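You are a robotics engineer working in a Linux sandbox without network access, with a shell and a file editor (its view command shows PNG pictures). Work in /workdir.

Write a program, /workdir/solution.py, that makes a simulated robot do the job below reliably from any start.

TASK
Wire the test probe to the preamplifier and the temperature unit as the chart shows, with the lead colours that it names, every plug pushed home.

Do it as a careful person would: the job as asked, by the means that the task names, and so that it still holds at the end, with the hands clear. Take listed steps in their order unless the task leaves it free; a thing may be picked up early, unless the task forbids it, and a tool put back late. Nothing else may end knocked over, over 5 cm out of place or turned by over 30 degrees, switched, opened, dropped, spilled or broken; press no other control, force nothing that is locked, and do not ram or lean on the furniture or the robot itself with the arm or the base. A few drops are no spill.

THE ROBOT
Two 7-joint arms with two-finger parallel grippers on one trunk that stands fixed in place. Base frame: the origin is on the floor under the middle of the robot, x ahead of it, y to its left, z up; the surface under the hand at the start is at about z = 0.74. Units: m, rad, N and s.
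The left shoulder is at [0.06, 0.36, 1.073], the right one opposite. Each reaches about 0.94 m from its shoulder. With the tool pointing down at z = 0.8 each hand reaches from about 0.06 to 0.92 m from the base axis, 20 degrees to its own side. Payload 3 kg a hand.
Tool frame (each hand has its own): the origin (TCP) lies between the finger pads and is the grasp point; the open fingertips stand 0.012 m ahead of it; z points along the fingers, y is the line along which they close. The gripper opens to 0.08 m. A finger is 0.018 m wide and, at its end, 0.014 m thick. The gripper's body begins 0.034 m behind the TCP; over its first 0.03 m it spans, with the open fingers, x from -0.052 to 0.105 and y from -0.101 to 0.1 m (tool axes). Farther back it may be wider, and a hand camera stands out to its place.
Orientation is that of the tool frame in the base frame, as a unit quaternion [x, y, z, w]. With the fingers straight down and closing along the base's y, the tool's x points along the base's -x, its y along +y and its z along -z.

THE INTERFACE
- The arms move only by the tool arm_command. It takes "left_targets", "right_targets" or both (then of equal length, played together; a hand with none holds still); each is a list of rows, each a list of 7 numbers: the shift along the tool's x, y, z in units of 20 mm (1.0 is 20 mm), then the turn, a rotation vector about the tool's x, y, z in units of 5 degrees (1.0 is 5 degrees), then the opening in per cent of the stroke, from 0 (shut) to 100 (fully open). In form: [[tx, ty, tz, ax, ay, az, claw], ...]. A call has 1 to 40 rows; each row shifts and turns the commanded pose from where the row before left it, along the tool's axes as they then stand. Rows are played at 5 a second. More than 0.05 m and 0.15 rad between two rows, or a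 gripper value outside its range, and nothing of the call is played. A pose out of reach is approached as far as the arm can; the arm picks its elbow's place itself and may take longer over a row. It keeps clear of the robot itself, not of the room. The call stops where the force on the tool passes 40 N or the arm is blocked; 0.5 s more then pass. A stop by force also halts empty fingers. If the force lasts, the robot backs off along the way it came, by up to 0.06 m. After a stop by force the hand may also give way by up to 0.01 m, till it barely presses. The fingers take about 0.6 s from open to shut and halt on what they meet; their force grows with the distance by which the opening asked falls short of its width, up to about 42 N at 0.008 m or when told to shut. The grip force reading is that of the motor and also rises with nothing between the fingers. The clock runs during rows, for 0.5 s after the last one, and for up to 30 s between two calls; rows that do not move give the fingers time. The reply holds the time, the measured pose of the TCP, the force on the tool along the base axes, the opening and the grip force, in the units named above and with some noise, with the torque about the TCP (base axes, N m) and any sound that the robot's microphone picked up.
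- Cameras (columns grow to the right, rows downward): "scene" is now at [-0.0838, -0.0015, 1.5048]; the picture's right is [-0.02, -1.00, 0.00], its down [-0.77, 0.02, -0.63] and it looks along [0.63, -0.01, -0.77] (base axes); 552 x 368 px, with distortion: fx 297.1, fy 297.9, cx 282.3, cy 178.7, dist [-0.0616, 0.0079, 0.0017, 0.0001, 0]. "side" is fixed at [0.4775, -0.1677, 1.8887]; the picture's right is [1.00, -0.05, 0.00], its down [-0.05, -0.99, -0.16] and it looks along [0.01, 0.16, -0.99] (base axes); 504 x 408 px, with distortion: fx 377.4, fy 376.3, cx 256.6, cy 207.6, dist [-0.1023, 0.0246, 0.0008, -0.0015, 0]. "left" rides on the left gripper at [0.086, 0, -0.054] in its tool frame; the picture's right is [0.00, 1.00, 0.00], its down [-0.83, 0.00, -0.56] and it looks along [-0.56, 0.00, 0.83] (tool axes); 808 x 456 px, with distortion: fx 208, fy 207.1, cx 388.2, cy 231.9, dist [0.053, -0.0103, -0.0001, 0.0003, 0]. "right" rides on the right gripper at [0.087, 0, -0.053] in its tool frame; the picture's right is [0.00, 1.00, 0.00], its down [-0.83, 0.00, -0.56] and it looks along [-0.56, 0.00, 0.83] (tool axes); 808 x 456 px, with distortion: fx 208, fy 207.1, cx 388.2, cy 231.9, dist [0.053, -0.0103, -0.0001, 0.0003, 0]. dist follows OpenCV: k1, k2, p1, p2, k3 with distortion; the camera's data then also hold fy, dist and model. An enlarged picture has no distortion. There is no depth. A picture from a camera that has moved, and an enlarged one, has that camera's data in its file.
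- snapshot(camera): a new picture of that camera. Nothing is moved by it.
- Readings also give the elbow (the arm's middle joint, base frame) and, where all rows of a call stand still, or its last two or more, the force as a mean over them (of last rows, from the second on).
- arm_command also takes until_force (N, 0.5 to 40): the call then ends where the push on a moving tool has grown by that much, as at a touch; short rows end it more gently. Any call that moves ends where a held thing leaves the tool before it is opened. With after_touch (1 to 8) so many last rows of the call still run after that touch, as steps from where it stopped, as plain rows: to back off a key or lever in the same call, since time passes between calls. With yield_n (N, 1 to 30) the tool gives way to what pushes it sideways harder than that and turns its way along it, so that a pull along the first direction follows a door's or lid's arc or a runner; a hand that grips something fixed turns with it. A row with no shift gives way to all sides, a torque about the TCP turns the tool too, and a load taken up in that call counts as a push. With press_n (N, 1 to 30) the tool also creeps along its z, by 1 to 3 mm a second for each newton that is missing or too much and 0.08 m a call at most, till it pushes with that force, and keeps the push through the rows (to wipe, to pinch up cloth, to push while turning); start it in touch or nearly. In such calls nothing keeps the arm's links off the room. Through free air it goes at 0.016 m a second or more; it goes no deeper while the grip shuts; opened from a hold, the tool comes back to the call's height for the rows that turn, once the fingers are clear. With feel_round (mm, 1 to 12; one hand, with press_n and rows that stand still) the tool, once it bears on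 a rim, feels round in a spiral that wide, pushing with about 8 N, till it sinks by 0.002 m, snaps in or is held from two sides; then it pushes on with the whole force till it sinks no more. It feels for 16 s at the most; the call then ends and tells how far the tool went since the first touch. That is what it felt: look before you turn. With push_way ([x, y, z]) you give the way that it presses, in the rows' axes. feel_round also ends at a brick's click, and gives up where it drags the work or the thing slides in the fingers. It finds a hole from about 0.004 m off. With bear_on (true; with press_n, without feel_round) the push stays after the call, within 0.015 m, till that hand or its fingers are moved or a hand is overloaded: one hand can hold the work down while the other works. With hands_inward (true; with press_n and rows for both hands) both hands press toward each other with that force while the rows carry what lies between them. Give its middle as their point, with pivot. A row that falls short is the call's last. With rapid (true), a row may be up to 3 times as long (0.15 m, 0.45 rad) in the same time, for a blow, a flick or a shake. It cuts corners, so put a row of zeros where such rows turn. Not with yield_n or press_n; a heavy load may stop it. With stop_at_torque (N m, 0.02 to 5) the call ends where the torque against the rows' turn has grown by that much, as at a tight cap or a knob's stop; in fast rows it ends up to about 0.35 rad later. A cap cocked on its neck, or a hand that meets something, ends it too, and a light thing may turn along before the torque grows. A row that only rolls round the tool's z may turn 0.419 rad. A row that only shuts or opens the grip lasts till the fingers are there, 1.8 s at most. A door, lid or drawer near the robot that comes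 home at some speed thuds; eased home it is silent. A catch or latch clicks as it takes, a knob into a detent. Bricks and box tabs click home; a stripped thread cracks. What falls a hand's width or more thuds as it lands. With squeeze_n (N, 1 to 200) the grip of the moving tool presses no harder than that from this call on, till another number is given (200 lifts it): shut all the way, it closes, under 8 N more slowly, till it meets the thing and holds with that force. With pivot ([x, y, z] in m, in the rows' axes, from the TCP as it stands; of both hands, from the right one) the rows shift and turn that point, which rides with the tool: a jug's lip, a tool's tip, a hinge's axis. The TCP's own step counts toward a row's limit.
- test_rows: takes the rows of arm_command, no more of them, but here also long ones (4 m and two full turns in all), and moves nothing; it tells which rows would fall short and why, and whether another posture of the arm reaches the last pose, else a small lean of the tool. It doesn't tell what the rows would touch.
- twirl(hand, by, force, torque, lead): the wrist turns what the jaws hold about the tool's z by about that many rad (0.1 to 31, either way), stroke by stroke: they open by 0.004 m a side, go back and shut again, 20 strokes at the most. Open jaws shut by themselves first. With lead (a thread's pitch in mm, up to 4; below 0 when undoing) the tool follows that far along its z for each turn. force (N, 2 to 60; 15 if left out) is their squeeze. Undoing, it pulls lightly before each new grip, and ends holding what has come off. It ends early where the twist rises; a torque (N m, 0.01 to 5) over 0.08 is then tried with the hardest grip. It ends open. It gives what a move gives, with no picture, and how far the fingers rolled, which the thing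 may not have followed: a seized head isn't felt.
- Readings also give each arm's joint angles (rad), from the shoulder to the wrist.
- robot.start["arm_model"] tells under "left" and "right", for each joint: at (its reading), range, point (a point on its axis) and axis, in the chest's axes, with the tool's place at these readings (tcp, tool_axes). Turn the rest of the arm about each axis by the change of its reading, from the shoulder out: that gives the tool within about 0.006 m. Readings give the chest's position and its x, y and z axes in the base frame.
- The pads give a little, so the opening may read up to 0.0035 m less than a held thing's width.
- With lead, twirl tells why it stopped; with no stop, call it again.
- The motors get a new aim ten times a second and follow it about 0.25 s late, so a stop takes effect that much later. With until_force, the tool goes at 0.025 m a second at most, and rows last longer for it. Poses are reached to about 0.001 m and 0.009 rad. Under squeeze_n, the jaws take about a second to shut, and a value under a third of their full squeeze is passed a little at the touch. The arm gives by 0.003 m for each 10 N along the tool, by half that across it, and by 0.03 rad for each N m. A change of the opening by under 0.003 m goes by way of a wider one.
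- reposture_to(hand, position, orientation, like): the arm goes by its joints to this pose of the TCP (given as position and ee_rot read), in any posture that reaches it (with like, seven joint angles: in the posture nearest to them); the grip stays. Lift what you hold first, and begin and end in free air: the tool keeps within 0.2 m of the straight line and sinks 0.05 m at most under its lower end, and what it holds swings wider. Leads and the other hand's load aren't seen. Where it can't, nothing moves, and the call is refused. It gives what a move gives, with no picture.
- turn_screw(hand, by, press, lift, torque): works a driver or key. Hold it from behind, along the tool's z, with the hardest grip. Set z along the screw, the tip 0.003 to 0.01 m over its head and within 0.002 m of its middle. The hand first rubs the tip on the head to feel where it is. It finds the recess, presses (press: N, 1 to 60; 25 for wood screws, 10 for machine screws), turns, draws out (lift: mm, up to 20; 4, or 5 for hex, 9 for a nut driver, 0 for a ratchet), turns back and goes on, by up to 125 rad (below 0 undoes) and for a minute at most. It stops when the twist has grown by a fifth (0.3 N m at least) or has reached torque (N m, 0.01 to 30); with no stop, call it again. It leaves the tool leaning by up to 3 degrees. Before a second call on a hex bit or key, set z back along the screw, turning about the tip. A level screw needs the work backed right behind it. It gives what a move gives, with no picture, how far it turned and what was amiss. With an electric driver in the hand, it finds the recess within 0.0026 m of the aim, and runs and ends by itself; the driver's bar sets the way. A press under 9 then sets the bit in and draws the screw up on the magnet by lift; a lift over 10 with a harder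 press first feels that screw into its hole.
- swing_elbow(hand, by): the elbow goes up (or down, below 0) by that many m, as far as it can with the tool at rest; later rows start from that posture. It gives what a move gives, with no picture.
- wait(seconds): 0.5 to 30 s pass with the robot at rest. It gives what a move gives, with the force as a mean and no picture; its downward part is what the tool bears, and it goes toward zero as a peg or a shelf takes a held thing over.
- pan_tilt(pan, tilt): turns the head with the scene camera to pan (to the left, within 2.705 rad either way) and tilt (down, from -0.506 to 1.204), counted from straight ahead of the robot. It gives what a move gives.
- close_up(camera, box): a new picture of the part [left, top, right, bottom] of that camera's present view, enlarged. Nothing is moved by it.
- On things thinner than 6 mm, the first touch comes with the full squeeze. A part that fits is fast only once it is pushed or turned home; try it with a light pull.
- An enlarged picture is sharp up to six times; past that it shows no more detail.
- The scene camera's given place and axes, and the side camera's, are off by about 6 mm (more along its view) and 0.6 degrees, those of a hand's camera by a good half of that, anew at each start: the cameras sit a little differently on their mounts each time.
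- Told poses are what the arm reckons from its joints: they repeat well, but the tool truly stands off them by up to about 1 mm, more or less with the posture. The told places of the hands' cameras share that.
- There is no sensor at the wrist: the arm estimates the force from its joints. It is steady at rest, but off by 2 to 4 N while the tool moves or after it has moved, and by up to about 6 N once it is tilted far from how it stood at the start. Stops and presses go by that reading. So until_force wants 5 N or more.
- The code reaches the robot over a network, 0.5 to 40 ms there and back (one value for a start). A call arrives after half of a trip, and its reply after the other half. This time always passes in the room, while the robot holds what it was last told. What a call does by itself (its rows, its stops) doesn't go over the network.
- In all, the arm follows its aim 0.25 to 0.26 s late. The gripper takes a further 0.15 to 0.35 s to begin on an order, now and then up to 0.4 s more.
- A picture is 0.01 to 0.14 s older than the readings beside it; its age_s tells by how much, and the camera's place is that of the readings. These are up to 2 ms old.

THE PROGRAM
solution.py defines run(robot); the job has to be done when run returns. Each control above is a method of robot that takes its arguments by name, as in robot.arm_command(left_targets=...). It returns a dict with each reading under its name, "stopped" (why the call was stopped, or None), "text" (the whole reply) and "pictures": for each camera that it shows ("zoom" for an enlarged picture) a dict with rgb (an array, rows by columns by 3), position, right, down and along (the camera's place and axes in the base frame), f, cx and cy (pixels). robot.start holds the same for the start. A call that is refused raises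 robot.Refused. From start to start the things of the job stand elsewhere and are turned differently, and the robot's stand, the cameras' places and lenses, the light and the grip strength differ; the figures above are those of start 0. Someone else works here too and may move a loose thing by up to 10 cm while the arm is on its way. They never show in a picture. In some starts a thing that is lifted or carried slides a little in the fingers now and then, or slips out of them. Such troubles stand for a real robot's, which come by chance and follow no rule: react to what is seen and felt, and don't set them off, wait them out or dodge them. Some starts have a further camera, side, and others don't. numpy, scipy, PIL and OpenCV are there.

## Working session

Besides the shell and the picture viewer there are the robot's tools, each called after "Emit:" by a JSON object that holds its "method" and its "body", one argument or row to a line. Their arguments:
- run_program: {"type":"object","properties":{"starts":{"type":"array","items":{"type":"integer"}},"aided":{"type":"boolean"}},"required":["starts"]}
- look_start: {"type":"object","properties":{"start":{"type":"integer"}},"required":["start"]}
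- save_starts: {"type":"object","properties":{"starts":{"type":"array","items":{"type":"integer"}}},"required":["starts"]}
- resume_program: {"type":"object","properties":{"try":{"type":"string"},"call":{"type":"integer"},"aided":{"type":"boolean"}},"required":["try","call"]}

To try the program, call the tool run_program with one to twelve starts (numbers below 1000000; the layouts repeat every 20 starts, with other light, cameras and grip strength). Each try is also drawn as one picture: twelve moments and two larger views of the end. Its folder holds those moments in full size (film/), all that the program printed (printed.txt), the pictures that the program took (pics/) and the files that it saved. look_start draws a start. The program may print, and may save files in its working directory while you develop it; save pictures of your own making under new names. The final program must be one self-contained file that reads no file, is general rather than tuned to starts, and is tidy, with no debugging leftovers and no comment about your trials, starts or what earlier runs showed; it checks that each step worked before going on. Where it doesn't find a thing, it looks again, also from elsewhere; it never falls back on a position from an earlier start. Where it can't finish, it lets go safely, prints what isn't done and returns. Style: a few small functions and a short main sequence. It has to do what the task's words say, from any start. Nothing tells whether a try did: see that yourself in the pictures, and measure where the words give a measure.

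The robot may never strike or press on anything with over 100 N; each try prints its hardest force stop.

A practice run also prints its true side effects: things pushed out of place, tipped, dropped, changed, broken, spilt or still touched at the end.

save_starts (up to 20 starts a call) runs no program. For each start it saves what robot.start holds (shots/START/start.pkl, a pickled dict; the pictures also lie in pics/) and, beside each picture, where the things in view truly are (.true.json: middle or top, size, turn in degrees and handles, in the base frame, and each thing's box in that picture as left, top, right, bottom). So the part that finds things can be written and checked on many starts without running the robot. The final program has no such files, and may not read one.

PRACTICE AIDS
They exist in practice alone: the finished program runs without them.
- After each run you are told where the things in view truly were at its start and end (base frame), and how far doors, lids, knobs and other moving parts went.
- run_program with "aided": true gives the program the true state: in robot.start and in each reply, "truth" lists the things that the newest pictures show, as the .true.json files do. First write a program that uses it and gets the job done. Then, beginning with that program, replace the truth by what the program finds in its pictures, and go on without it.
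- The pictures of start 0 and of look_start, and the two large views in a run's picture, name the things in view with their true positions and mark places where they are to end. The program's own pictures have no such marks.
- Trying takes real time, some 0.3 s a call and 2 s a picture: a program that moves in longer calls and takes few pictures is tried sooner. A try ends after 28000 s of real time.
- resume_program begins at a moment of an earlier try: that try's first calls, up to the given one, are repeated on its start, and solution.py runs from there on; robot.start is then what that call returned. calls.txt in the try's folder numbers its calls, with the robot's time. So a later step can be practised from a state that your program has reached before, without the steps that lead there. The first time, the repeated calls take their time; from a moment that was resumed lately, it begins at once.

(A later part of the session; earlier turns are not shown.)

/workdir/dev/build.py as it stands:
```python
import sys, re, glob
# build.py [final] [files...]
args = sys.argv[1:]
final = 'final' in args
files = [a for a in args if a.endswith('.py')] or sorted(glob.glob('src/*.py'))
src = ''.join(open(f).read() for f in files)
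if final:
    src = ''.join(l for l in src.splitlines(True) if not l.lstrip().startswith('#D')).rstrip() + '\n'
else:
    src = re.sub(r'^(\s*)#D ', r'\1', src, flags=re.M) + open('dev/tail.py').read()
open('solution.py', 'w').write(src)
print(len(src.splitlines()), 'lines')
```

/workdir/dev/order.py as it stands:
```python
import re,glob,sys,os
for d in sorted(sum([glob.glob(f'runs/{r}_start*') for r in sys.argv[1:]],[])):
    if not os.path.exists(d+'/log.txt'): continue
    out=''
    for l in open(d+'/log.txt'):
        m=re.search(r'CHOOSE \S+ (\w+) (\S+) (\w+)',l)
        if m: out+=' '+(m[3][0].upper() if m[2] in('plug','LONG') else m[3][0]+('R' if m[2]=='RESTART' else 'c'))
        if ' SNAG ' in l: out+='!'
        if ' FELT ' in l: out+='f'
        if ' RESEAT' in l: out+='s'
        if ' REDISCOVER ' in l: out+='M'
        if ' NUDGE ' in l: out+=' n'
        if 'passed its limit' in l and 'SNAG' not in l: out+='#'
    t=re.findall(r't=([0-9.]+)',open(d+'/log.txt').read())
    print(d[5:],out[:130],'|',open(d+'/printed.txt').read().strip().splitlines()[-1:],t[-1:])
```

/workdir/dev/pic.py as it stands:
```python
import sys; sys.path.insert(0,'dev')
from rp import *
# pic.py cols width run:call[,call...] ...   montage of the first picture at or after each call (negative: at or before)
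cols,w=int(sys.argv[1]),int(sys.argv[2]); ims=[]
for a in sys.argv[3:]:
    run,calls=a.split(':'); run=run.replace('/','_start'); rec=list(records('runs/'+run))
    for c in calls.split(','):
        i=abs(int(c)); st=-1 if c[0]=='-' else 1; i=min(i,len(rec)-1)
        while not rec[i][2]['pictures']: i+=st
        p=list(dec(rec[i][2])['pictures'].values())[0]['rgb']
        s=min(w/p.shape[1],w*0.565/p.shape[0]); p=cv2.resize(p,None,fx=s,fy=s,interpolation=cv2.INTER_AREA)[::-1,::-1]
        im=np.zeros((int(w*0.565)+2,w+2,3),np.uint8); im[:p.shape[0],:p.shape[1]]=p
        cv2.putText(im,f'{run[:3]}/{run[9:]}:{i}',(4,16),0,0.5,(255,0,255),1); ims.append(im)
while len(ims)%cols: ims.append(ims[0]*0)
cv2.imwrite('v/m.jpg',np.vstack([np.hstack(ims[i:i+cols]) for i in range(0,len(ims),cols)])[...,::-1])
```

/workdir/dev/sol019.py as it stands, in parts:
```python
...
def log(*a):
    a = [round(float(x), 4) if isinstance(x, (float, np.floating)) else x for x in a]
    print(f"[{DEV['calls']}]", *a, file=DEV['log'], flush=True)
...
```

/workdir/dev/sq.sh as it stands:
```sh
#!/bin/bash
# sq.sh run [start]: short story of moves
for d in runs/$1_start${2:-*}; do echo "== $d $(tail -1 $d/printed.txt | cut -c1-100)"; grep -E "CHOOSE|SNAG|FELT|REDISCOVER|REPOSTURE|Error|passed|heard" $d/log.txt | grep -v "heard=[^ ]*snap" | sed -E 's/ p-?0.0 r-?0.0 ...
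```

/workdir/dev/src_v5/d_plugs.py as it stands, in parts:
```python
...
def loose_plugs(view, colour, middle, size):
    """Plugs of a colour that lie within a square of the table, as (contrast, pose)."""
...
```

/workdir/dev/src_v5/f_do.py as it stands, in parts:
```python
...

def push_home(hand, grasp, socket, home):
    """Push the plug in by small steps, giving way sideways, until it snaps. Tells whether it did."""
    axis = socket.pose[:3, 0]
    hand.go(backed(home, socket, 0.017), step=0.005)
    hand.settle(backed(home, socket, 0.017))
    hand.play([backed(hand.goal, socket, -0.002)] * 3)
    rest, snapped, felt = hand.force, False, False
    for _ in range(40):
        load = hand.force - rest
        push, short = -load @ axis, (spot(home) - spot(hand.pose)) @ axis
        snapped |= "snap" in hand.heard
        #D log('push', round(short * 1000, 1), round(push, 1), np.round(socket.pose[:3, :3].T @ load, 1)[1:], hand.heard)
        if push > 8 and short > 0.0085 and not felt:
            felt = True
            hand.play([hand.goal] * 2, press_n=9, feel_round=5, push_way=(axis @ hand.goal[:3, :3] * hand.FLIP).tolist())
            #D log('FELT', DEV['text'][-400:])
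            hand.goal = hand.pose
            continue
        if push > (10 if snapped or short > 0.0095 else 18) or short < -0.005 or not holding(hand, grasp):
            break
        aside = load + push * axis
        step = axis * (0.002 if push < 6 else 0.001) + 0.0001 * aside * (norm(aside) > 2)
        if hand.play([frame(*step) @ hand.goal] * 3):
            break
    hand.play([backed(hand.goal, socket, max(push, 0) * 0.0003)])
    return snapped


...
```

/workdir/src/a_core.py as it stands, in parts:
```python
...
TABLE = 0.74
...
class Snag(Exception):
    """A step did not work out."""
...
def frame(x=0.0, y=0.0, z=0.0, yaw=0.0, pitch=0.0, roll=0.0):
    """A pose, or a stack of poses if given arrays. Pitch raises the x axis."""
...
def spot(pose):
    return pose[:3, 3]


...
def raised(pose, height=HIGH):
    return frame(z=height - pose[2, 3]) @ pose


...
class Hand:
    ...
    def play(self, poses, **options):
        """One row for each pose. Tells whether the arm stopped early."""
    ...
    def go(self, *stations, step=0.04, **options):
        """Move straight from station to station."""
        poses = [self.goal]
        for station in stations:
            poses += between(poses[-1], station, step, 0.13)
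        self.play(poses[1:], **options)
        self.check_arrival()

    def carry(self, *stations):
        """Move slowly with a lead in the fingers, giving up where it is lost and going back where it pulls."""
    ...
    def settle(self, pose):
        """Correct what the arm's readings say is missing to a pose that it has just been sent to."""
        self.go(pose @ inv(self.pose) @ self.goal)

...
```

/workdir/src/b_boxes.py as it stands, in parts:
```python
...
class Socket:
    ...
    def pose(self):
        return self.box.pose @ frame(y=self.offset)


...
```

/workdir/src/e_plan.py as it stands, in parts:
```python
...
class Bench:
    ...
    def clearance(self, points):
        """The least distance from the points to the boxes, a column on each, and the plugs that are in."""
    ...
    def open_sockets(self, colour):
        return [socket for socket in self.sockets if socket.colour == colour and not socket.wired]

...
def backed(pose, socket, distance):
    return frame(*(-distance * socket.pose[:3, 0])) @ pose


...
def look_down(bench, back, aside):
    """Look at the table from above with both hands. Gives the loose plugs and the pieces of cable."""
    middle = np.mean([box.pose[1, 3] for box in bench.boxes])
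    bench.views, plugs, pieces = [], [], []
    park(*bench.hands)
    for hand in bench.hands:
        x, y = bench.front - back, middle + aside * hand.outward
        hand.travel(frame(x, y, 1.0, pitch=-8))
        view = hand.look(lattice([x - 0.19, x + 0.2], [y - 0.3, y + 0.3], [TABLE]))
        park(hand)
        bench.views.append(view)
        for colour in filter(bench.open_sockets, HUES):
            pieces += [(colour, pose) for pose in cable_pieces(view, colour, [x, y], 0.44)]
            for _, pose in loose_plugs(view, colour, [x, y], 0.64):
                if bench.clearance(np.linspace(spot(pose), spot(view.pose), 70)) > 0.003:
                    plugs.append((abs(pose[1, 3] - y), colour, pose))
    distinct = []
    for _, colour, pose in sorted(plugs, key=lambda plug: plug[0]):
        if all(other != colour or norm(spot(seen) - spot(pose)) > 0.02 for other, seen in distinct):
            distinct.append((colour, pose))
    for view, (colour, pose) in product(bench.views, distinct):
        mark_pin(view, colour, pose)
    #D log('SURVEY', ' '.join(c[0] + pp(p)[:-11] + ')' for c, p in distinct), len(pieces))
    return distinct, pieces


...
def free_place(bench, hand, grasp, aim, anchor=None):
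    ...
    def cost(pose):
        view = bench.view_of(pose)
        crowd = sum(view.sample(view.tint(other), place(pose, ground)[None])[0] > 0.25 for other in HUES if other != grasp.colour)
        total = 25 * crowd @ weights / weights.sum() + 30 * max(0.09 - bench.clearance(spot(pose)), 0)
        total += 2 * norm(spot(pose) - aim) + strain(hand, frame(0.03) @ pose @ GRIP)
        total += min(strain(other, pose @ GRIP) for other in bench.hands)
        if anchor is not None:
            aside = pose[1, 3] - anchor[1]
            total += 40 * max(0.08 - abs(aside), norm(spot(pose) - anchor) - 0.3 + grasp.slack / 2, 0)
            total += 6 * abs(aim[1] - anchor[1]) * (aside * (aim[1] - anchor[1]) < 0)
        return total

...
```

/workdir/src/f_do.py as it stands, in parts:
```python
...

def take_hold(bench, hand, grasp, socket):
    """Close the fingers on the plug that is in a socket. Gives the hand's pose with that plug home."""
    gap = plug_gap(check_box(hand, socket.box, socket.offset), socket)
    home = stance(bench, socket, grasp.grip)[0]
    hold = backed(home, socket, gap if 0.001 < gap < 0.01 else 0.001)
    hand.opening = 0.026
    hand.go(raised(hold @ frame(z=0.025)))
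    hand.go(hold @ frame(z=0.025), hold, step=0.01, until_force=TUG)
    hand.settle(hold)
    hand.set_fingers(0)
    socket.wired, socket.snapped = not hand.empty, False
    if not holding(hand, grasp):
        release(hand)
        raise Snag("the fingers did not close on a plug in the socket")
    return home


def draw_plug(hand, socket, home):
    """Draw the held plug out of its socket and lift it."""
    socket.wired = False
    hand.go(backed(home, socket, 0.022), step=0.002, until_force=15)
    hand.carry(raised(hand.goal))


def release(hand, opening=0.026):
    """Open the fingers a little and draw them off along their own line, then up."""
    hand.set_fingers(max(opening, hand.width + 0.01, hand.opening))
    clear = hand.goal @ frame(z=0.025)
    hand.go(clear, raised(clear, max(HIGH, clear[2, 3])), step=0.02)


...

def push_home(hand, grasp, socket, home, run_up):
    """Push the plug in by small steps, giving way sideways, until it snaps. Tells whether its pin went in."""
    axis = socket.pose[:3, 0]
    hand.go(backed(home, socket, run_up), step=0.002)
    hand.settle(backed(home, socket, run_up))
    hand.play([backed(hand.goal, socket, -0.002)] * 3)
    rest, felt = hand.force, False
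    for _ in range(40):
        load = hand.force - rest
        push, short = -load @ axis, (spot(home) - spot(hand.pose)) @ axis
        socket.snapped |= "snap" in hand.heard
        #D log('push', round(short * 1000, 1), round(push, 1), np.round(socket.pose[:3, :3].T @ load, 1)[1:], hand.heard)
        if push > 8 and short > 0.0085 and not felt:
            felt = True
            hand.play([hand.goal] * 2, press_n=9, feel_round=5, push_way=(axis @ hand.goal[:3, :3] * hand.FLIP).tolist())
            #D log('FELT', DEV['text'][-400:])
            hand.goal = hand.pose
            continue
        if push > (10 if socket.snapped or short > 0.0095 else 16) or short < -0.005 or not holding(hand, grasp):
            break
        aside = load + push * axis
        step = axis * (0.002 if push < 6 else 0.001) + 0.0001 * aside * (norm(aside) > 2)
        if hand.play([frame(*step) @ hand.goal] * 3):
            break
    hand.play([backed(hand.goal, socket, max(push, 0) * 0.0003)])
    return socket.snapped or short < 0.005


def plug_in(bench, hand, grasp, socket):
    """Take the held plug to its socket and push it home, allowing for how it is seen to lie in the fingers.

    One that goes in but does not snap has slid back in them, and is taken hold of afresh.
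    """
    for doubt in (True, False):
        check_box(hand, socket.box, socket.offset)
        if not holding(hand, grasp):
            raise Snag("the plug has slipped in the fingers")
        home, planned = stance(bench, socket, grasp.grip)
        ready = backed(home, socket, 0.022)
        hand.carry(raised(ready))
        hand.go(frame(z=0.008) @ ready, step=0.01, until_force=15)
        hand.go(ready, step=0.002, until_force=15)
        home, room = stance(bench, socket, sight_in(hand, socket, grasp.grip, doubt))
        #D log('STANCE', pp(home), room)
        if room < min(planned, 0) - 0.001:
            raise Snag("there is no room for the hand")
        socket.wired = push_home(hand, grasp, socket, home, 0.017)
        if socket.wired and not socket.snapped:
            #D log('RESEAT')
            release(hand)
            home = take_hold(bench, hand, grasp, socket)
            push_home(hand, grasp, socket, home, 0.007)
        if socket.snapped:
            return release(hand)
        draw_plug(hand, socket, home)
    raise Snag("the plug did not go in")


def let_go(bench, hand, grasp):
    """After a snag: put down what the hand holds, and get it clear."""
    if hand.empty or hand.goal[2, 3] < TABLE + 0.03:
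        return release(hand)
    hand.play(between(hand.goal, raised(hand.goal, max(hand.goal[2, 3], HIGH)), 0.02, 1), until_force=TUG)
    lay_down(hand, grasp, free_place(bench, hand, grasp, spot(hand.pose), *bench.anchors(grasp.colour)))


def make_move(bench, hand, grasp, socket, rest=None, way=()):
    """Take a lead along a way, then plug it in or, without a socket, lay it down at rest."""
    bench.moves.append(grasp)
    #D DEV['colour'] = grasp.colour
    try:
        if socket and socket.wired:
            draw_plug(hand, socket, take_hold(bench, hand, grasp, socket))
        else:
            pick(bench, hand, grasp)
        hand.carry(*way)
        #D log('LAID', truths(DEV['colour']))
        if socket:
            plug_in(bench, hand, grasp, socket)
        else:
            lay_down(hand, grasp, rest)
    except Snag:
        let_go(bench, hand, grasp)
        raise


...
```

```bash
cd /workdir && source dev/sh.fn; W=170 sh 026_start26 684 733 | sed -E 's/ q=\[[^]]*\]//' | grep -vE "^\[(69[6-9]|70[0-3])\]"; grep push runs/026_start26/log.txt | tail -7; python3 dev/pic.py 2 600 026_start26:-684,692,-716,724
```

```text
[684] t=1180.5 l (0.5381 0.0955 0.7951 y-8.8 p27.8 r11.4) F=[ 0.3 -1.2 0.7] w=0.0147 
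[685] SIGHT (-0.0000 0.0000 0.0009 y0.0 p5.0 r0.0) 1.3969 true in hand T[ 0.9 -0.9 0.7] y-179 tilt94
[685] STANCE (0.5577 0.0944 0.7922 y-8.8 p25.1 r11.1) -0.0008
[686] t=1181.9 l (0.5439 0.0951 0.7958 y-8.4 p25.1 r11.5) F=[ 0.2 -0.5 1.2] w=0.0147 
[687] t=1182.6 l (0.5412 0.0955 0.7918 y-8.8 p25.1 r10.6) F=[ 0.7 -0.8 1.3] w=0.0147 
[688] t=1190.9 l (0.5569 0.0939 0.7949 y-8.6 p24.5 r11.3) F=[-8.3 -1.1 -2.6] w=0.0147 heard=snap
[688] FAKE 0.0008 snap
[689] t=1191.6 l (0.5569 0.0939 0.7949 y-8.6 p24.5 r11.2) F=[-2.9 -2.4 -3.9] w=0.0147 
[689] RESEAT
[690] t=1193.6 l (0.5569 0.0939 0.7949 y-8.6 p24.5 r11.2) F=[ 0.1 -1.5 1.9] w=0.0258 
[691] t=1195.1 l (0.5464 0.0903 0.8761 y-8.6 p25.1 r11.1) F=[0.4 0.5 0.9] w=0.0258 
[693] t=1196.0 l (0.5153 0.0971 0.9074 y-3.8 p23.0 r0.2) F=[ 1.5 -1.1 1.1] w=0.0258 
[694] SEATED green (0.0003 -0.0003 0.0000 y-0.4 p-0.0 r0.0) 0.4437 T[-0.1 -0.5 1.1] y179 tilt88
[695] t=1197.4 l (0.5473 0.0898 0.8755 y-8.9 p27.6 r11.7) F=[-0.1 -1.2 2. ] w=0.0258 
[704] t=1209.7 l (0.5524 0.0936 0.7947 y-9.2 p27.5 r11.0) F=[-9. 0.8 0.9] w=0.0147 
[705] t=1210.8 l (0.5525 0.0937 0.7949 y-9.4 p27.3 r11.1) F=[-10.1 -1.3 -1.3] w=0.0147 
[706] t=1211.9 l (0.5531 0.0939 0.7953 y-9.4 p27.3 r11.1) F=[-11.2 -1.6 -0.8] w=0.0147 
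[707] t=1213.0 l (0.5542 0.0939 0.7952 y-9.4 p27.6 r11.2) F=[-15. 1.6 1.8] w=0.0147 
[708] t=1213.7 l (0.5541 0.0940 0.7950 y-9.2 p27.8 r10.9) F=[ 2.5 -1.3 -1. ] w=0.0147 
[709] t=1215.8 l (0.5385 0.0943 0.7971 y-9.1 p27.4 r11.3) F=[ 0.8 -2.1 0.7] w=0.0147 heard=pop
[710] t=1219.5 l (0.5390 0.0938 0.8760 y-9.2 p27.3 r11.5) F=[ 0.3 -0.8 0. ] w=0.0147 
[711] t=1221.5 l (0.5143 0.0965 0.9072 y-3.6 p23.2 r0.4) F=[ 0.5 -1.4 0.7] w=0.0147 
[713] t=1223.9 l (0.5345 0.0915 0.8761 y-6.6 p27.6 r9.3) F=[ 0.6 -2. 1.2] w=0.0147 
[714] t=1227.3 l (0.5348 0.0926 0.8047 y-6.5 p27.6 r9.2) F=[-1. -0.5 1.4] w=0.0147 
[715] t=1228.8 l (0.5350 0.0926 0.7970 y-6.7 p27.5 r9.3) F=[ 1.2 -0.7 1.1] w=0.0147 
[716] SIGHT (-0.0000 0.0000 0.0009 y0.0 p-5.0 r0.0) 1.208 true in hand T[ 2. -1.1 -0.1] y177 tilt83
[716] STANCE (0.5520 0.0934 0.7906 y-4.1 p33.0 r2.4) 0.0072
[717] t=1230.2 l (0.5394 0.0932 0.7955 y-3.6 p32.8 r2.6) F=[ 0.6 -0.6 0.4] w=0.0147 
[718] t=1230.9 l (0.5346 0.0940 0.7905 y-4.1 p33.2 r2.7) F=[ 1.5 -2.3 1.5] w=0.0147 
[719] t=1239.4 l (0.5515 0.0931 0.7923 y-3.9 p32.8 r3.1) F=[-11.8 2.7 -2.3] w=0.0147 heard=snap
[720] t=1240.3 l (0.5529 0.0941 0.7929 y-3.9 p32.8 r3.1) F=[-11.1 0.8 -2.6] w=0.0147 
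[720] FAKE -0.0009 
[721] t=1241.0 l (0.5529 0.0941 0.7929 y-3.8 p32.9 r3.0) F=[-5.4 0.6 -3.3] w=0.0147 
[721] RESEAT
[722] t=1242.8 l (0.5529 0.0941 0.7928 y-3.8 p32.9 r3.0) F=[-1.1 -2.3 1.1] w=0.0258 
[723] t=1244.5 l (0.5404 0.0917 0.8759 y-3.8 p33.1 r2.7) F=[ 1.6 -1. 0.9] w=0.0258 
[725] t=1245.4 l (0.5128 0.0941 0.9067 y-2.2 p23.3 r0.1) F=[ 1. -1.8 0.4] w=0.0258 
[726] SEATED green (-0.0000 -0.0009 0.0000 y0.9 p-0.0 r0.0) 0.4401 T[ 0.5 -1.5 1. ] y-180 tilt88
[727] t=1246.8 l (0.5477 0.0900 0.8768 y-8.1 p27.5 r11.7) F=[0.6 0.2 0.8] w=0.0258 
[728] t=1250.5 l (0.5597 0.0929 0.7973 y-8.2 p27.6 r11.6) F=[-0.8 -1.9 1.9] w=0.0258 
[729] t=1251.2 l (0.5539 0.0946 0.7927 y-8.8 p27.6 r11.0) F=[-0.1 -1.5 1.2] w=0.0258 
[730] t=1252.8 l (0.5539 0.0941 0.7926 y-8.9 p27.7 r11.1) F=[ 0.6 -3.4 1.3] w=0.0147 
[731] t=1253.9 l (0.5536 0.0934 0.7949 y-8.7 p27.5 r11.6) F=[ 1.5 -4.5 -5.2] w=0.0147 
[732] t=1254.6 l (0.5521 0.0934 0.7951 y-8.4 p28.1 r11.4) F=[11.7 -5.5 -2.1] w=0.0147 
[733] t=1255.9 l (0.5488 0.0931 0.8014 y-8.8 p27.7 r11.3) F=[ 0.8 -5.3 -2.3] w=0.0145 stopped in row 1 (left hand): the force on 
[733] Traceback (most recent call last):
[733] cpu 72.5543

[705] push 4.6 14.1 [-1.5  0.1] 
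[706] push 4.0 15.2 [-1.9  0.6] 
[707] push 2.9 19.2 [1.  3.2] 
    push_home(hand, grasp, socket, home, 0.007)
  File "solution.py", line 1285, in push_home
    return _push(hand, grasp, socket, home, run_up)
  File "solution.py", line 1110, in push_home
```

View /workdir/v/m.jpg

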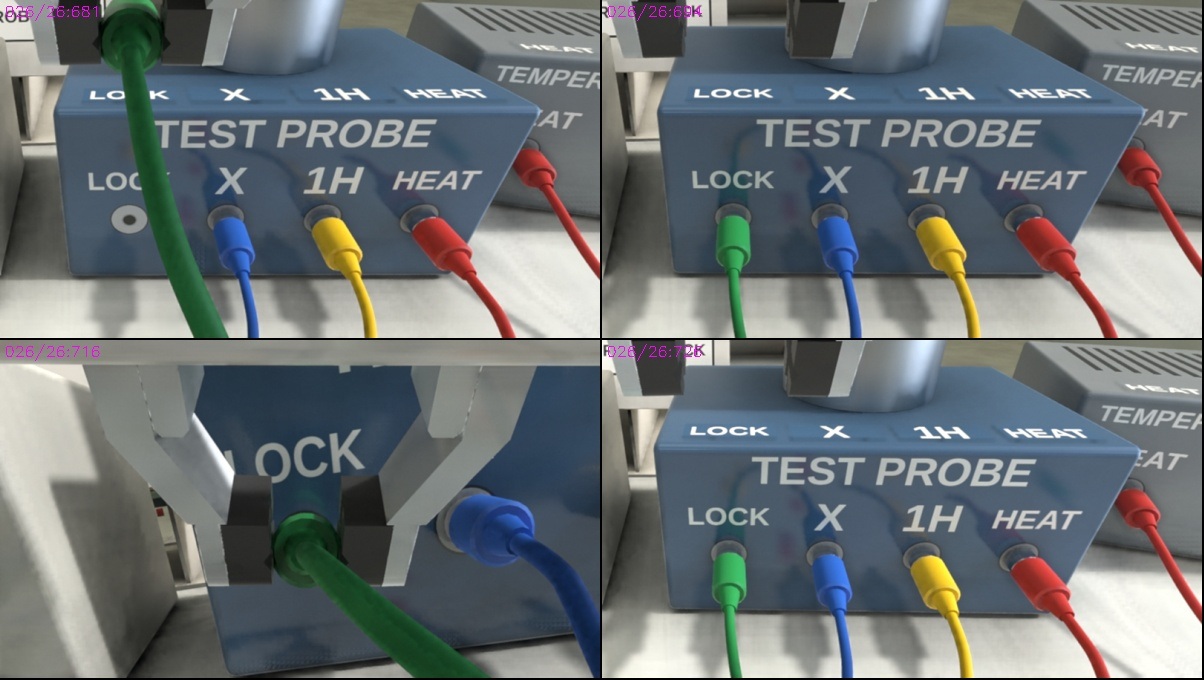

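```bash
cd /workdir && python3 - <<'E'
from dev.sub import sub
sub('src/f_do.py', [
('''        release(hand)
        raise Snag("the fingers did not close on a plug in the socket")''','''        raise Snag("the fingers did not close on a plug in the socket")'''),
(('def draw_plug(','def release('),
'''def draw_plug(hand, socket):
    """Draw the held plug out of its socket and lift it."""
    hand.go(backed(hand.goal, socket, 0.02), step=0.002, until_force=15)
    socket.wired = False
    hand.carry(raised(hand.goal))


'''),
('''def push_home(hand, grasp, socket, home, run_up):''','''def push_home(hand, grasp, socket, home):'''),
('''    axis = socket.pose[:3, 0]
    hand.go(backed(home, socket, run_up), step=0.002)
    hand.settle(backed(home, socket, run_up))
    hand.play([backed(hand.goal, socket, -0.002)] * 3)
    rest, felt = hand.force, False
''','''    axis, rest, felt = socket.pose[:3, 0], hand.force, False
'''),
(('''        socket.wired = push_home(hand, grasp, socket, home, 0.017)''','''    raise Snag("the plug did not go in")'''),
'''        hand.go(backed(home, socket, 0.017), step=0.005)
        hand.settle(backed(home, socket, 0.017))
        hand.play([backed(hand.goal, socket, -0.002)] * 3)
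        socket.wired = push_home(hand, grasp, socket, home)
        if socket.wired and not socket.snapped:
            #D log('RESEAT')
            release(hand)
            push_home(hand, grasp, socket, take_hold(bench, hand, grasp, socket))
        if socket.snapped:
            return release(hand)
        draw_plug(hand, socket)
'''),
('            draw_plug(hand, socket, take_hold(bench, hand, grasp, socket))\n','            take_hold(bench, hand, grasp, socket)\n            draw_plug(hand, socket)\n'),
('''        let_go(bench, hand, grasp)
        raise''','''        let_go(bench, hand, grasp, socket)
        raise'''),
('''def let_go(bench, hand, grasp):
    """After a snag: put down what the hand holds, and get it clear."""
    if hand.empty or hand.goal[2, 3] < TABLE + 0.03:
''','''def let_go(bench, hand, grasp, socket):
    """After a snag: put down what the hand holds, unless it is in the socket, and get the hand clear."""
    if hand.empty or hand.goal[2, 3] < TABLE + 0.03 or (socket and socket.wired):
'''),
])
E
cat > dev/x_reseat.py <<'E'

_push = push_home
def push_home(hand, grasp, socket, home):
    if (spot(home) - spot(hand.pose)) @ socket.pose[:3, 0] > 0.012:
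        while (spot(home) - spot(hand.pose)) @ socket.pose[:3, 0] > 0.0055:
            hand.play([backed(hand.goal, socket, -0.001)] * 2)
        log('FAKE', (spot(home) - spot(hand.pose)) @ socket.pose[:3, 0], hand.heard)
        hand.play([backed(hand.goal, socket, 0.002)])
        return True
    return _push(hand, grasp, socket, home)
E
python3 dev/build.py src/*.py dev/x_reseat.py; cat > dev/pushes.py <<'E'
import re,sys,glob
for d in sorted(glob.glob(f'runs/{sys.argv[1]}*')):
  out=d
  for l in open(d+'/log.txt'):
    if 'FAKE' in l or ' STANCE' in l: out+='\n'+l.strip()[:70]
    elif 'SEATED' in l: out+=' | '+' '.join(l.split()[2:4])+l[l.rindex(' T') if ' T' in l else -9:].strip()[:8]
    elif '] push' in l: p=l.split(); out+=f' {p[2]}:{round(float(p[3]))}'+('S' if 'snap' in l else '')
    elif 'heard=pop' in l: out+=' POP'
    elif 'SNAG' in l: out+=' '+l.strip()[:80]
  print(out)
E
```

```text
1338 lines
```

Emit:
{"method": "run_program", "body": {
  "starts": [31],
  "aided": true
}}

```text
start 31: the program ran to its end; ended at 1377 s after 842 calls; force stops 0; side effects: none; picture: runs/027_start31/film.png
truly, at the start (base frame, m): blue lead middle [0.478, 0.135, 0.744]; blue plug middle [0.549, 0.246, 0.748], turned -69.0 degrees; blue plug middle [0.638, 0.136, 0.748], turned -65.0 degrees; red lead middle [0.471, 0.123, 0.743]; red plug middle [0.599, 0.189, 0.748], turned -89.0 degrees; red plug middle [0.601, 0.057, 0.748], turned -89.0 degrees; yellow lead middle [0.508, -0.047, 0.743]; yellow plug middle [0.649, -0.01, 0.748], turned -102.0 degrees; yellow plug middle [0.62, -0.139, 0.748], turned -102.0 degrees; green lead middle [0.438, -0.239, 0.742]; green plug middle [0.572, -0.184, 0.748], turned -94.0 degrees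; green plug middle [0.562, -0.314, 0.748], turned -94.0 degrees; temperature unit middle [0.822, -0.191, 0.793], turned -90.0 degrees; test probe middle [0.779, 0.031, 0.88], turned -90.0 degrees; preamplifier middle [0.8, 0.296, 0.793], turned -80.0 degrees
truly, at the end (base frame, m): blue lead middle [0.583, 0.156, 0.756]; blue plug middle [0.714, 0.257, 0.785], turned -81.0 degrees; blue plug middle [0.694, 0.057, 0.784], turned -91.0 degrees; red lead middle [0.602, -0.123, 0.772]; red plug middle [0.693, -0.043, 0.785], turned -89.0 degrees; red plug middle [0.731, -0.156, 0.784], turned 87.0 degrees; yellow lead middle [0.594, 0.153, 0.763]; yellow plug middle [0.707, 0.306, 0.785], turned -81.0 degrees; yellow plug middle [0.694, 0.007, 0.785], turned -91.0 degrees; green lead middle [0.599, 0.143, 0.777]; green plug middle [0.724, 0.207, 0.785], turned 100.0 degrees; green plug middle [0.695, 0.108, 0.785], turned -92.0 degrees
wired 15 moves 4 snags
```

```bash
cd /workdir && python3 dev/order.py 027; python3 dev/pushes.py 027 | grep -v STANCE
```

```text
027_start31  Rs Rs Bs Bs Gs Gs yc Ys Y! yc Y! Y! yc! yRs Ys | ['wired 15 moves 4 snags'] ['1377.2']
runs/027_start31
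[97] FAKE 0.0053 | red (-0.0064T[-3.6 - 6.6:0 6.6:6 6.0:10 3.7:9 2.8:8S 2.8:8 1.9:11
[164] FAKE 0.0055 | red (-0.0072T[-5.4   7.1:0 7.1:6 6.9:10 6.3:11 6.1:12 3.3:11S
[234] FAKE 0.005 | blue (-0.0057T[-3.1 - 5.6:0 5.5:6 5.5:9 5.5:9 4.7:12 2.8:10 1.6:10S
[302] FAKE 0.0054 | blue (-0.0072T[-4.1 - 6.9:0 6.9:6 6.2:11 5.9:12 3.7:9 2.8:8S 2.3:9 2.3:10
[373] FAKE 0.0054 | green (-0.0078T[-6.5   7.4:0 7.4:3 5.9:8 5.6:9 4.9:11 3.2:8 2.1:8S 1.4:8 1.2:9 1.2:13
[442] FAKE 0.0055 | green (-0.0054T[-3.2   5.1:0 5.1:6 4.8:10 4.6:10 2.6:8 1.2:6S 0.5:10 0.3:13
[548] FAKE 0.0052 | yellow (-0.0060T[-4.9 - 5.7:0 5.5:5 4.8:8 3.9:8 2.6:7 2.6:7 1.6:8 0.6:8S -0.1:9 -0.2:14 [590] SNAG another lead is in the way of the fingers [639] SNAG the plug is no longer there [659] SNAG another lead is in the way of the fingers [683] SNAG something is in the way of the fingers | yellow (-0.0001T[ 1.2 - POP
[734] FAKE 0.0054 | yellow (-0.0059T[-3.8 - 6.2:0 6.1:6 6.0:8 5.8:9 5.0:10 2.8:10 2.8:9 2.1:10S 1.0:10
[802] FAKE 0.0052 | yellow (-0.0059T[-3.9   5.4:0 5.4:6 5.1:9 5.1:8 4.3:10 2.6:8 1.6:9S 1.1:9 0.2:10 | green (-0.0005T[ 1.2 - | yellow (-0.0006T[ 1.3 - | blue (-0.0020T[-0.2   | green (-0.0014T[1.3 0. | yellow (-0.0008T[ 1.3 - | red (-0.0011T[ 0.8 - | blue (-0.0020T[ 0.8 - | red (-0.0031T[-0.9  
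```

```bash
cd /workdir && python3 dev/build.py && W=150 dev/sq.sh 027 31 | grep -v REPO; grep -E "PLACE|LAID|SURVEY" runs/027_start31/log.txt | awk '{n=substr($1,2)+0} n>=445' | cut -c1-200; python3 dev/pic.py 3 520 027_start31:-462,-507,-575,-590,-625,-639,-659,-683,-700
```

```text
1328 lines
== runs/027_start31 wired 15 moves 4 snags
[58] CHOOSE -0.737 left plug red (0.596 0.190 y0.6) (0.707 -0.042)
[130] CHOOSE -8.762 right LONG red (0.530 0.144 y53.9) skew -15 (0.746 -0.156)
[196] CHOOSE 0.016 left plug blue (0.546 0.247 y22.9) (0.729 0.259)
[269] CHOOSE -8.931 left plug blue (0.607 0.098 y-16.1) (0.707 0.057)
[336] CHOOSE 0.899 right plug green (0.560 -0.313 y-5.1) (0.708 0.107)
[409] CHOOSE -8.902 left LONG green (0.538 -0.048 y-44.0) (0.737 0.210)
[476] CHOOSE 2.788 left cable0.075 yellow (0.573 0.008 y-12.7) None
[511] CHOOSE 1.028 left plug yellow (0.612 0.334 y-19.1) (0.719 0.308)
[584] CHOOSE -5.312 left plug yellow (0.559 0.048 y-50.8) skew 30 clutter 0.067 (0.708 0.007)
[590] SNAG another lead is in the way of the fingers
[604] CHOOSE -4.193 left cable0.115 yellow (0.484 0.136 y-38.9) clutter 0.003 None
[633] CHOOSE -7.456 left plug yellow (0.590 0.332 y-9.7) (0.708 0.007)
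[639] SNAG the plug is no longer there
[653] CHOOSE -5.933 left plug yellow (0.621 0.338 y2.2) clutter 0.040 (0.708 0.007)
[659] SNAG another lead is in the way of the fingers
[673] CHOOSE -2.502 left cable0.065 yellow (0.556 0.338 0.742 y-4.8) None
[683] SNAG something is in the way of the fingers
[699] CHOOSE -1.439 left RESTART yellow (0.705 0.306) clutter 0.055 (0.720 0.308 0.784 y9.8)
[707]    t=1157.9 l (0.677 0.301 0.792 y10.0 p22.8 r-0.3) w=0.014  heard=pop
[769] CHOOSE -2.069 left plug yellow (0.544 0.051 y-69.9) clutter 0.003 (0.708 0.007)
[474] SURVEY y(0.6182 -0.1387 0.7480 y-12.7 ) y(0.6465 -0.0095 0.7480 y-12.7 ) 31
[475] PLACE yellow (0.6191 0.3437 0.7480 y0.0 p-0.0 r0.0) 0.709
[475] PLACE yellow (0.5791 0.2687 0.7480 y0.0 p-0.0 r0.0) 2.1791
[491] LAID (0.578 0.316 0.926 y-21 t40) (0.665 0.240 0.748 y-10 t90)
[509] SURVEY y(0.6626 0.2520 0.7480 y4.8 ) y(0.6129 0.3346 0.7480 y-19.1 ) 30
[510] PLACE yellow (0.5391 0.0587 0.7480 y0.0 p-0.0 r0.0) 1.4858
[528] LAID (0.486 0.182 0.964 y0 t89) (0.554 0.041 0.748 y-11 t90)
[582] SURVEY y(0.5594 0.0485 0.7480 y-50.8 ) 31
[602] SURVEY y(0.5589 0.0489 0.7480 y-50.9 ) 37
[603] PLACE yellow (0.6191 0.3887 0.7480 y0.0 p-0.0 r0.0) 3.1638
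[614] LAID (0.707 0.306 0.785 y9 t90) (0.519 0.087 0.771 y-55 t13)
[631] SURVEY y(0.5904 0.3325 0.7480 y-9.7 ) y(0.6217 0.3388 0.7480 y-0.2 ) 26
[651] SURVEY y(0.6215 0.3385 0.7480 y2.2 ) 27
[671] SURVEY y(0.6217 0.3389 0.7480 y1.2 ) 25
[672] PLACE yellow (0.5991 0.2087 0.7480 y0.0 p-0.0 r0.0) 2.7836
[697] SURVEY y(0.6179 0.3360 0.7480 y2.7 ) 24
[698] PLACE yellow (0.5391 0.0437 0.7480 y0.0 p-0.0 r0.0) 1.5056
[713] LAID (0.488 0.174 0.963 y0 t90) (0.530 0.035 0.748 y-20 t90)
[767] SURVEY y(0.5443 0.0517 0.7480 y-69.9 ) 35
[781] LAID (0.707 0.306 0.785 y9 t90) (0.547 0.051 0.863 y-69 t89)
```

View /workdir/v/m.jpg

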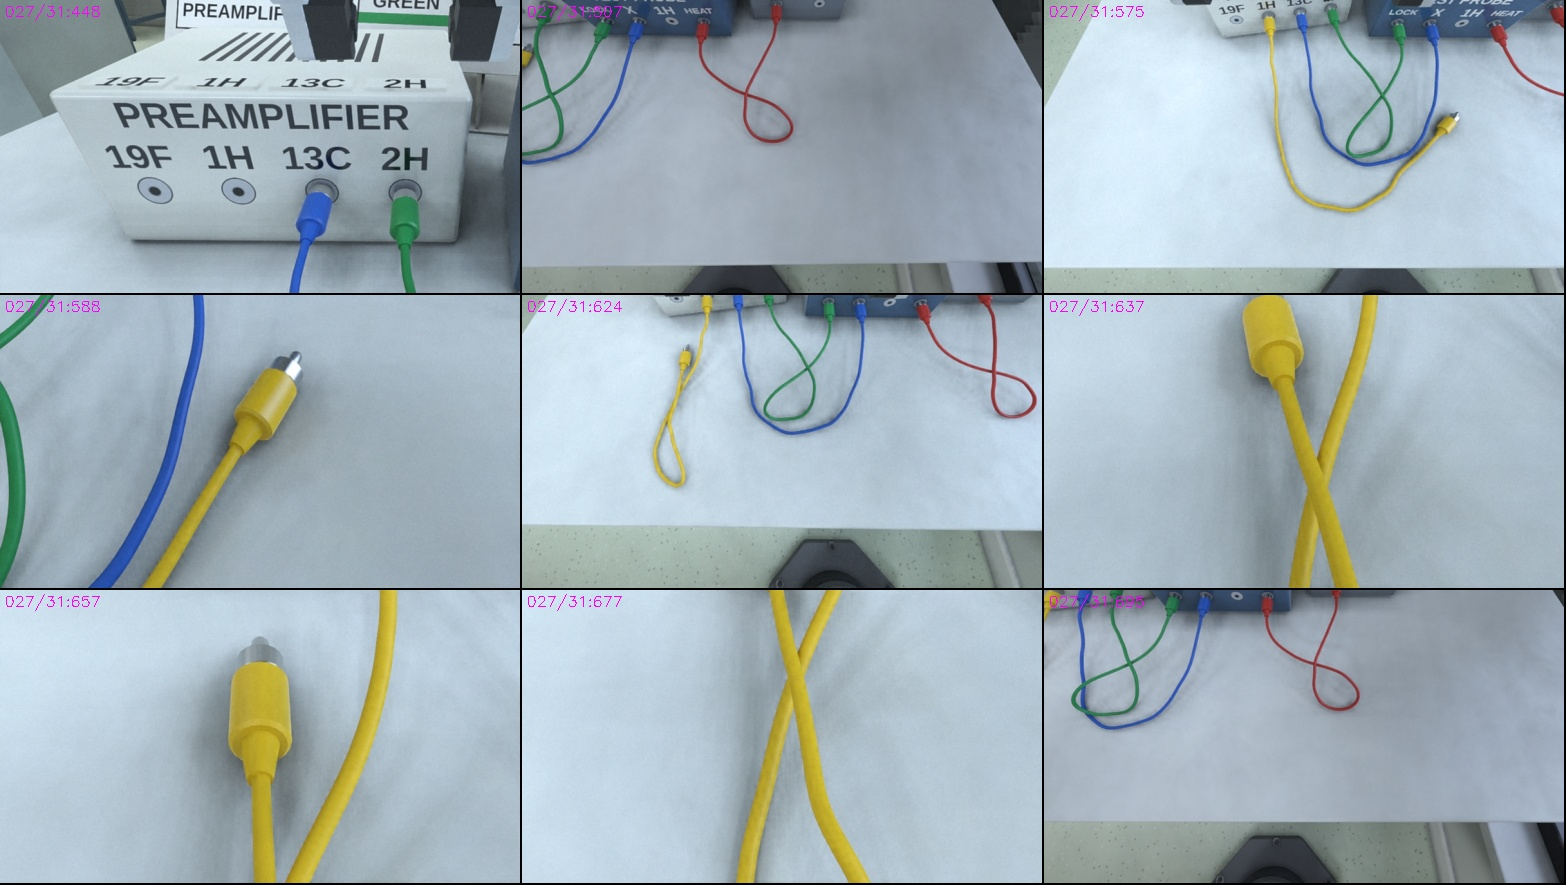

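```bash
cd /workdir && cat > dev/clut.py <<'E'
import re,glob,sys
rows=[]
for d in sorted(sum([glob.glob(f'runs/{r}_start*') for r in sys.argv[1:]],[])):
    L=open(d+'/log.txt').read().splitlines()
    for i,l in enumerate(L):
        if '] CLUTTER' in l:
            c=float(l.split()[-1]); ch=next(m for m in L[i::-1] if 'CHOOSE' in m)
            res='ok'
            for m in L[i+1:]:
                if 'CHOOSE' in m: break
                if 'SNAG' in m: res=m.split('SNAG')[1][:45]; break
            rows.append((c,d[5:]+':'+l.split()[0][1:-1],' '.join(ch.split()[4:6]),res))
print(len(rows),'picks;',sum(r[0]==0 for r in rows),'with none')
for r in sorted(rows):
    if r[0]>0.015 and not r[1].startswith('023_start31'): print(*r)
E
python3 dev/clut.py 019 021 022 023 026 027
```

```text
229 picks; 180 with none
0.0278 027_start31:677 cable0.065 yellow  something is in the way of the fingers
0.034 022_start23:905 cable0.125 yellow  something is in the way of the fingers
0.037 022_start23:1216 cable0.065 green  the fingers did not close on the one thing
0.0463 023_start39:1056 cable0.085 yellow  another lead is in the way of the fingers
0.0463 027_start31:657 plug yellow  another lead is in the way of the fingers
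0.0494 022_start23:847 plug yellow  another lead is in the way of the fingers
0.0494 022_start23:929 plug yellow ok
0.0525 022_start22:281 plug green  another lead is in the way of the fingers
0.0525 026_start26:375 plug blue  another lead is in the way of the fingers
0.0586 022_start23:1061 plug green  the fingers did not close on the one thing
0.0617 022_start21:651 cable0.055 yellow  another lead is in the way of the fingers
0.0617 022_start23:867 plug green  there is no room for the hand
0.0648 022_start23:755 plug green  another lead is in the way of the fingers
0.0648 023_start39:1118 cable0.085 yellow  something is in the way of the fingers
0.071 022_start21:693 cable0.055 yellow  something is in the way of the fingers
0.0741 027_start31:588 plug yellow  another lead is in the way of the fingers
0.0864 022_start21:631 plug yellow  another lead is in the way of the fingers
0.0864 022_start23:1195 plug green  another lead is in the way of the fingers
0.0895 022_start21:719 plug yellow ok
0.0895 023_start39:278 plug blue  another lead is in the way of the fingers
0.0926 022_start20:450 cable0.120 green  another lead is in the way of the fingers
0.0957 022_start21:673 plug yellow  another lead is in the way of the fingers
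0.1173 022_start23:663 cable0.065 green  another lead is in the way of the fingers
0.1173 022_start23:683 cable0.085 green  another lead is in the way of the fingers
0.1204 022_start23:775 cable0.105 yellow  another lead is in the way of the fingers
0.142 023_start39:1098 cable0.105 yellow  another lead is in the way of the fingers
0.2932 023_start39:1076 plug yellow  another lead is in the way of the fingers
0.3302 023_start39:1012 plug yellow  another lead is in the way of the fingers
0.4383 023_start39:990 plug yellow  another lead is in the way of the fingers
0.4506 023_start39:968 plug yellow  another lead is in the way of the fingers
0.4537 023_start39:1034 plug yellow  another lead is in the way of the fingers
```

```bash
cd /workdir && grep -E "cand yellow" runs/027_start31/log.txt | awk '{n=substr($1,2)+0} n>=620&&n<=632' | cut -c1-120; python3 - <<'E'
from dev.sub import sub
sub('src/e_plan.py', [
('''            for _, pose in loose_plugs(view, colour, [x, y], 0.64):
                if bench.clearance(np.linspace(spot(pose), spot(view.pose), 70)) > 0.003:
                    plugs.append((abs(pose[1, 3] - y), colour, pose))
''','''            for score, pose in loose_plugs(view, colour, [x, y], 0.64):
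                if bench.clearance(np.linspace(spot(pose), spot(view.pose), 70)) > 0.003:
                    plugs.append((0.4 * abs(pose[1, 3] - y) - score, colour, pose))
'''),
('''        if all(other != colour or norm(spot(seen) - spot(pose)) > 0.02 for other, seen in distinct):
''','''        gaps = [norm(spot(seen) - spot(pose)) for other, seen in distinct if other == colour]
        if len(gaps) < len(bench.open_sockets(colour)) and min(gaps, default=1) > 0.02:
'''),
('''            aside = pose[1, 3] - anchor[1]
            total += 40 * max(0.08 - abs(aside), norm(spot(pose) - anchor) - 0.3 + grasp.slack / 2, 0)
''','''            aside, straight = pose[1, 3] - anchor[1], max(grasp.slack, 0.05)
            length = straight + norm(spot(pose @ frame(-straight)) - anchor)
            total += 40 * max(0.08 + grasp.slack / 3 - abs(aside), length - 0.39, 0)
'''),
])
E
python3 dev/build.py; python3 dev/land.py 023 | tail -30
```

```text
[626] cand yellow (0.7349 0.3225 0.7480 y8.5 p-0.0 r0.0) 0.178
[626] cand yellow (0.6217 0.3388 0.7480 y-0.2 p-0.0 r0.0) 0.2241
[626] cand yellow (0.5904 0.3325 0.7480 y-9.7 p-0.0 r0.0) 0.1297
1330 lines
023/23 b l - plan   -9  15 laid  -10  14 z  0 y  24 t 90 end  -10  14 y  26 plugb
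023/23 y l - plan  -11  17 laid  -12  16 z  0 y  16 t 85 end  -11  16 y   1 plugy
023/23 g r - plan  -14  21 laid  -14  20 z  0 y-147 t 90 end  -14  19 y  40 plugg
023/24 r r + plan  -11  13 laid  -12  15 z  0 y   9 t 90 end  -12  14 y  11 plugr
023/24 b l - plan   -9  14 laid  -10  14 z  0 y   1 t 90 end  -10  13 y  11 plugb
023/24 y l - plan  -11  16 laid  -11  19 z  0 y   4 t 90 end  -10  18 y  18 plugy
023/24 g r - plan  -16  18 laid  -16  17 z  0 y  42 t 90 end  -15  16 y  50 LONGg
023/25 r r + plan  -21   8 laid  -22   8 z  0 y  -2 t 90 end  -19  11 y  33 plugr
023/25 y l - plan  -12  26 laid  -13  25 z  0 y  12 t 90 end  -13  24 y  49 plugy
023/25 b l - plan   -9   9 laid   -9  10 z  0 y   2 t 90 end   -9   9 y  -2 plugb
023/25 g r - plan  -17  20 laid  -24  19 z  0 y  60 t 90 end  -23  19 y  82 plugg
023/26 r l - plan   -8   9 laid   -9   9 z  0 y  -4 t 90 end   -9   8 y  -7 LONGr
023/26 y l - plan   -7  24 laid  -17  23 z  0 y  31 t 90 end  -16  23 y  52 plugy
023/26 b l - plan   -7  14 laid   -8  14 z  0 y   1 t 90 end   -8  13 y  -1 plugb
023/26 g l + plan  -13   8 laid  -12   9 z  0 y  -8 t 90 end  -12   8 y -14 plugg
023/31 g l - plan  -16  27 laid  -24  26 z  0 y  27 t 90 end  -23  25 y  66 plugg
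023/31 y r - plan  -17   8 laid  -26   8 z  0 y  35 t 90 end  -24   9 y  98 plugy
023/31 b l - plan  -17  13 laid  -26  12 z  0 y  -7 t 90 end  -25  15 y  55 plugb
023/34 g r + plan  -15  24 laid  -16  23 z  0 y   8 t 90 end  -16  22 y  45 LONGg
023/34 y r + plan  -15  16 laid  -16  15 z  0 y   1 t 90 end  -16  15 y  28 plugy
023/34 b l + plan  -15  26 laid  -16  25 z  0 y-138 t 90 end  -16  25 y  56 plugb
023/34 r r + plan  -17   8 laid  -18   9 z  0 y  -3 t 90 end  -16  11 y  32 plugr
023/35 r r - plan   -8  13 laid  -10  13 z  0 y  21 t 90 end  -10  12 y  22 LONGr
023/35 b l - plan   -9  13 laid  -17  13 z  0 y  47 t 90 end  -17  13 y  67 plugb
023/35 g r + plan  -17  15 laid  -17  15 z  0 y   5 t 90 end  -16  15 y  36 plugg
023/35 y l - plan  -17   8 laid  -17   7 z  0 y  25 t 90 end  -16   7 y 114 RESTAy
023/39 r r - plan  -13  19 laid  -21  18 z  0 y  58 t 90 end  -20  18 y  75 LONGr
023/39 b l - plan   -7   9 laid   -8   9 z  0 y  19 t 90 end   -8   9 y  65 cableb
023/39 g r + plan  -18  10 laid  -18  10 z  0 y  22 t 90 end  -17  10 y  58 plugg
023/39 y r + plan  -19  24 laid  -15  16 z  7 y-176 t 12 end  -12  16 y-169 RESTAy
```

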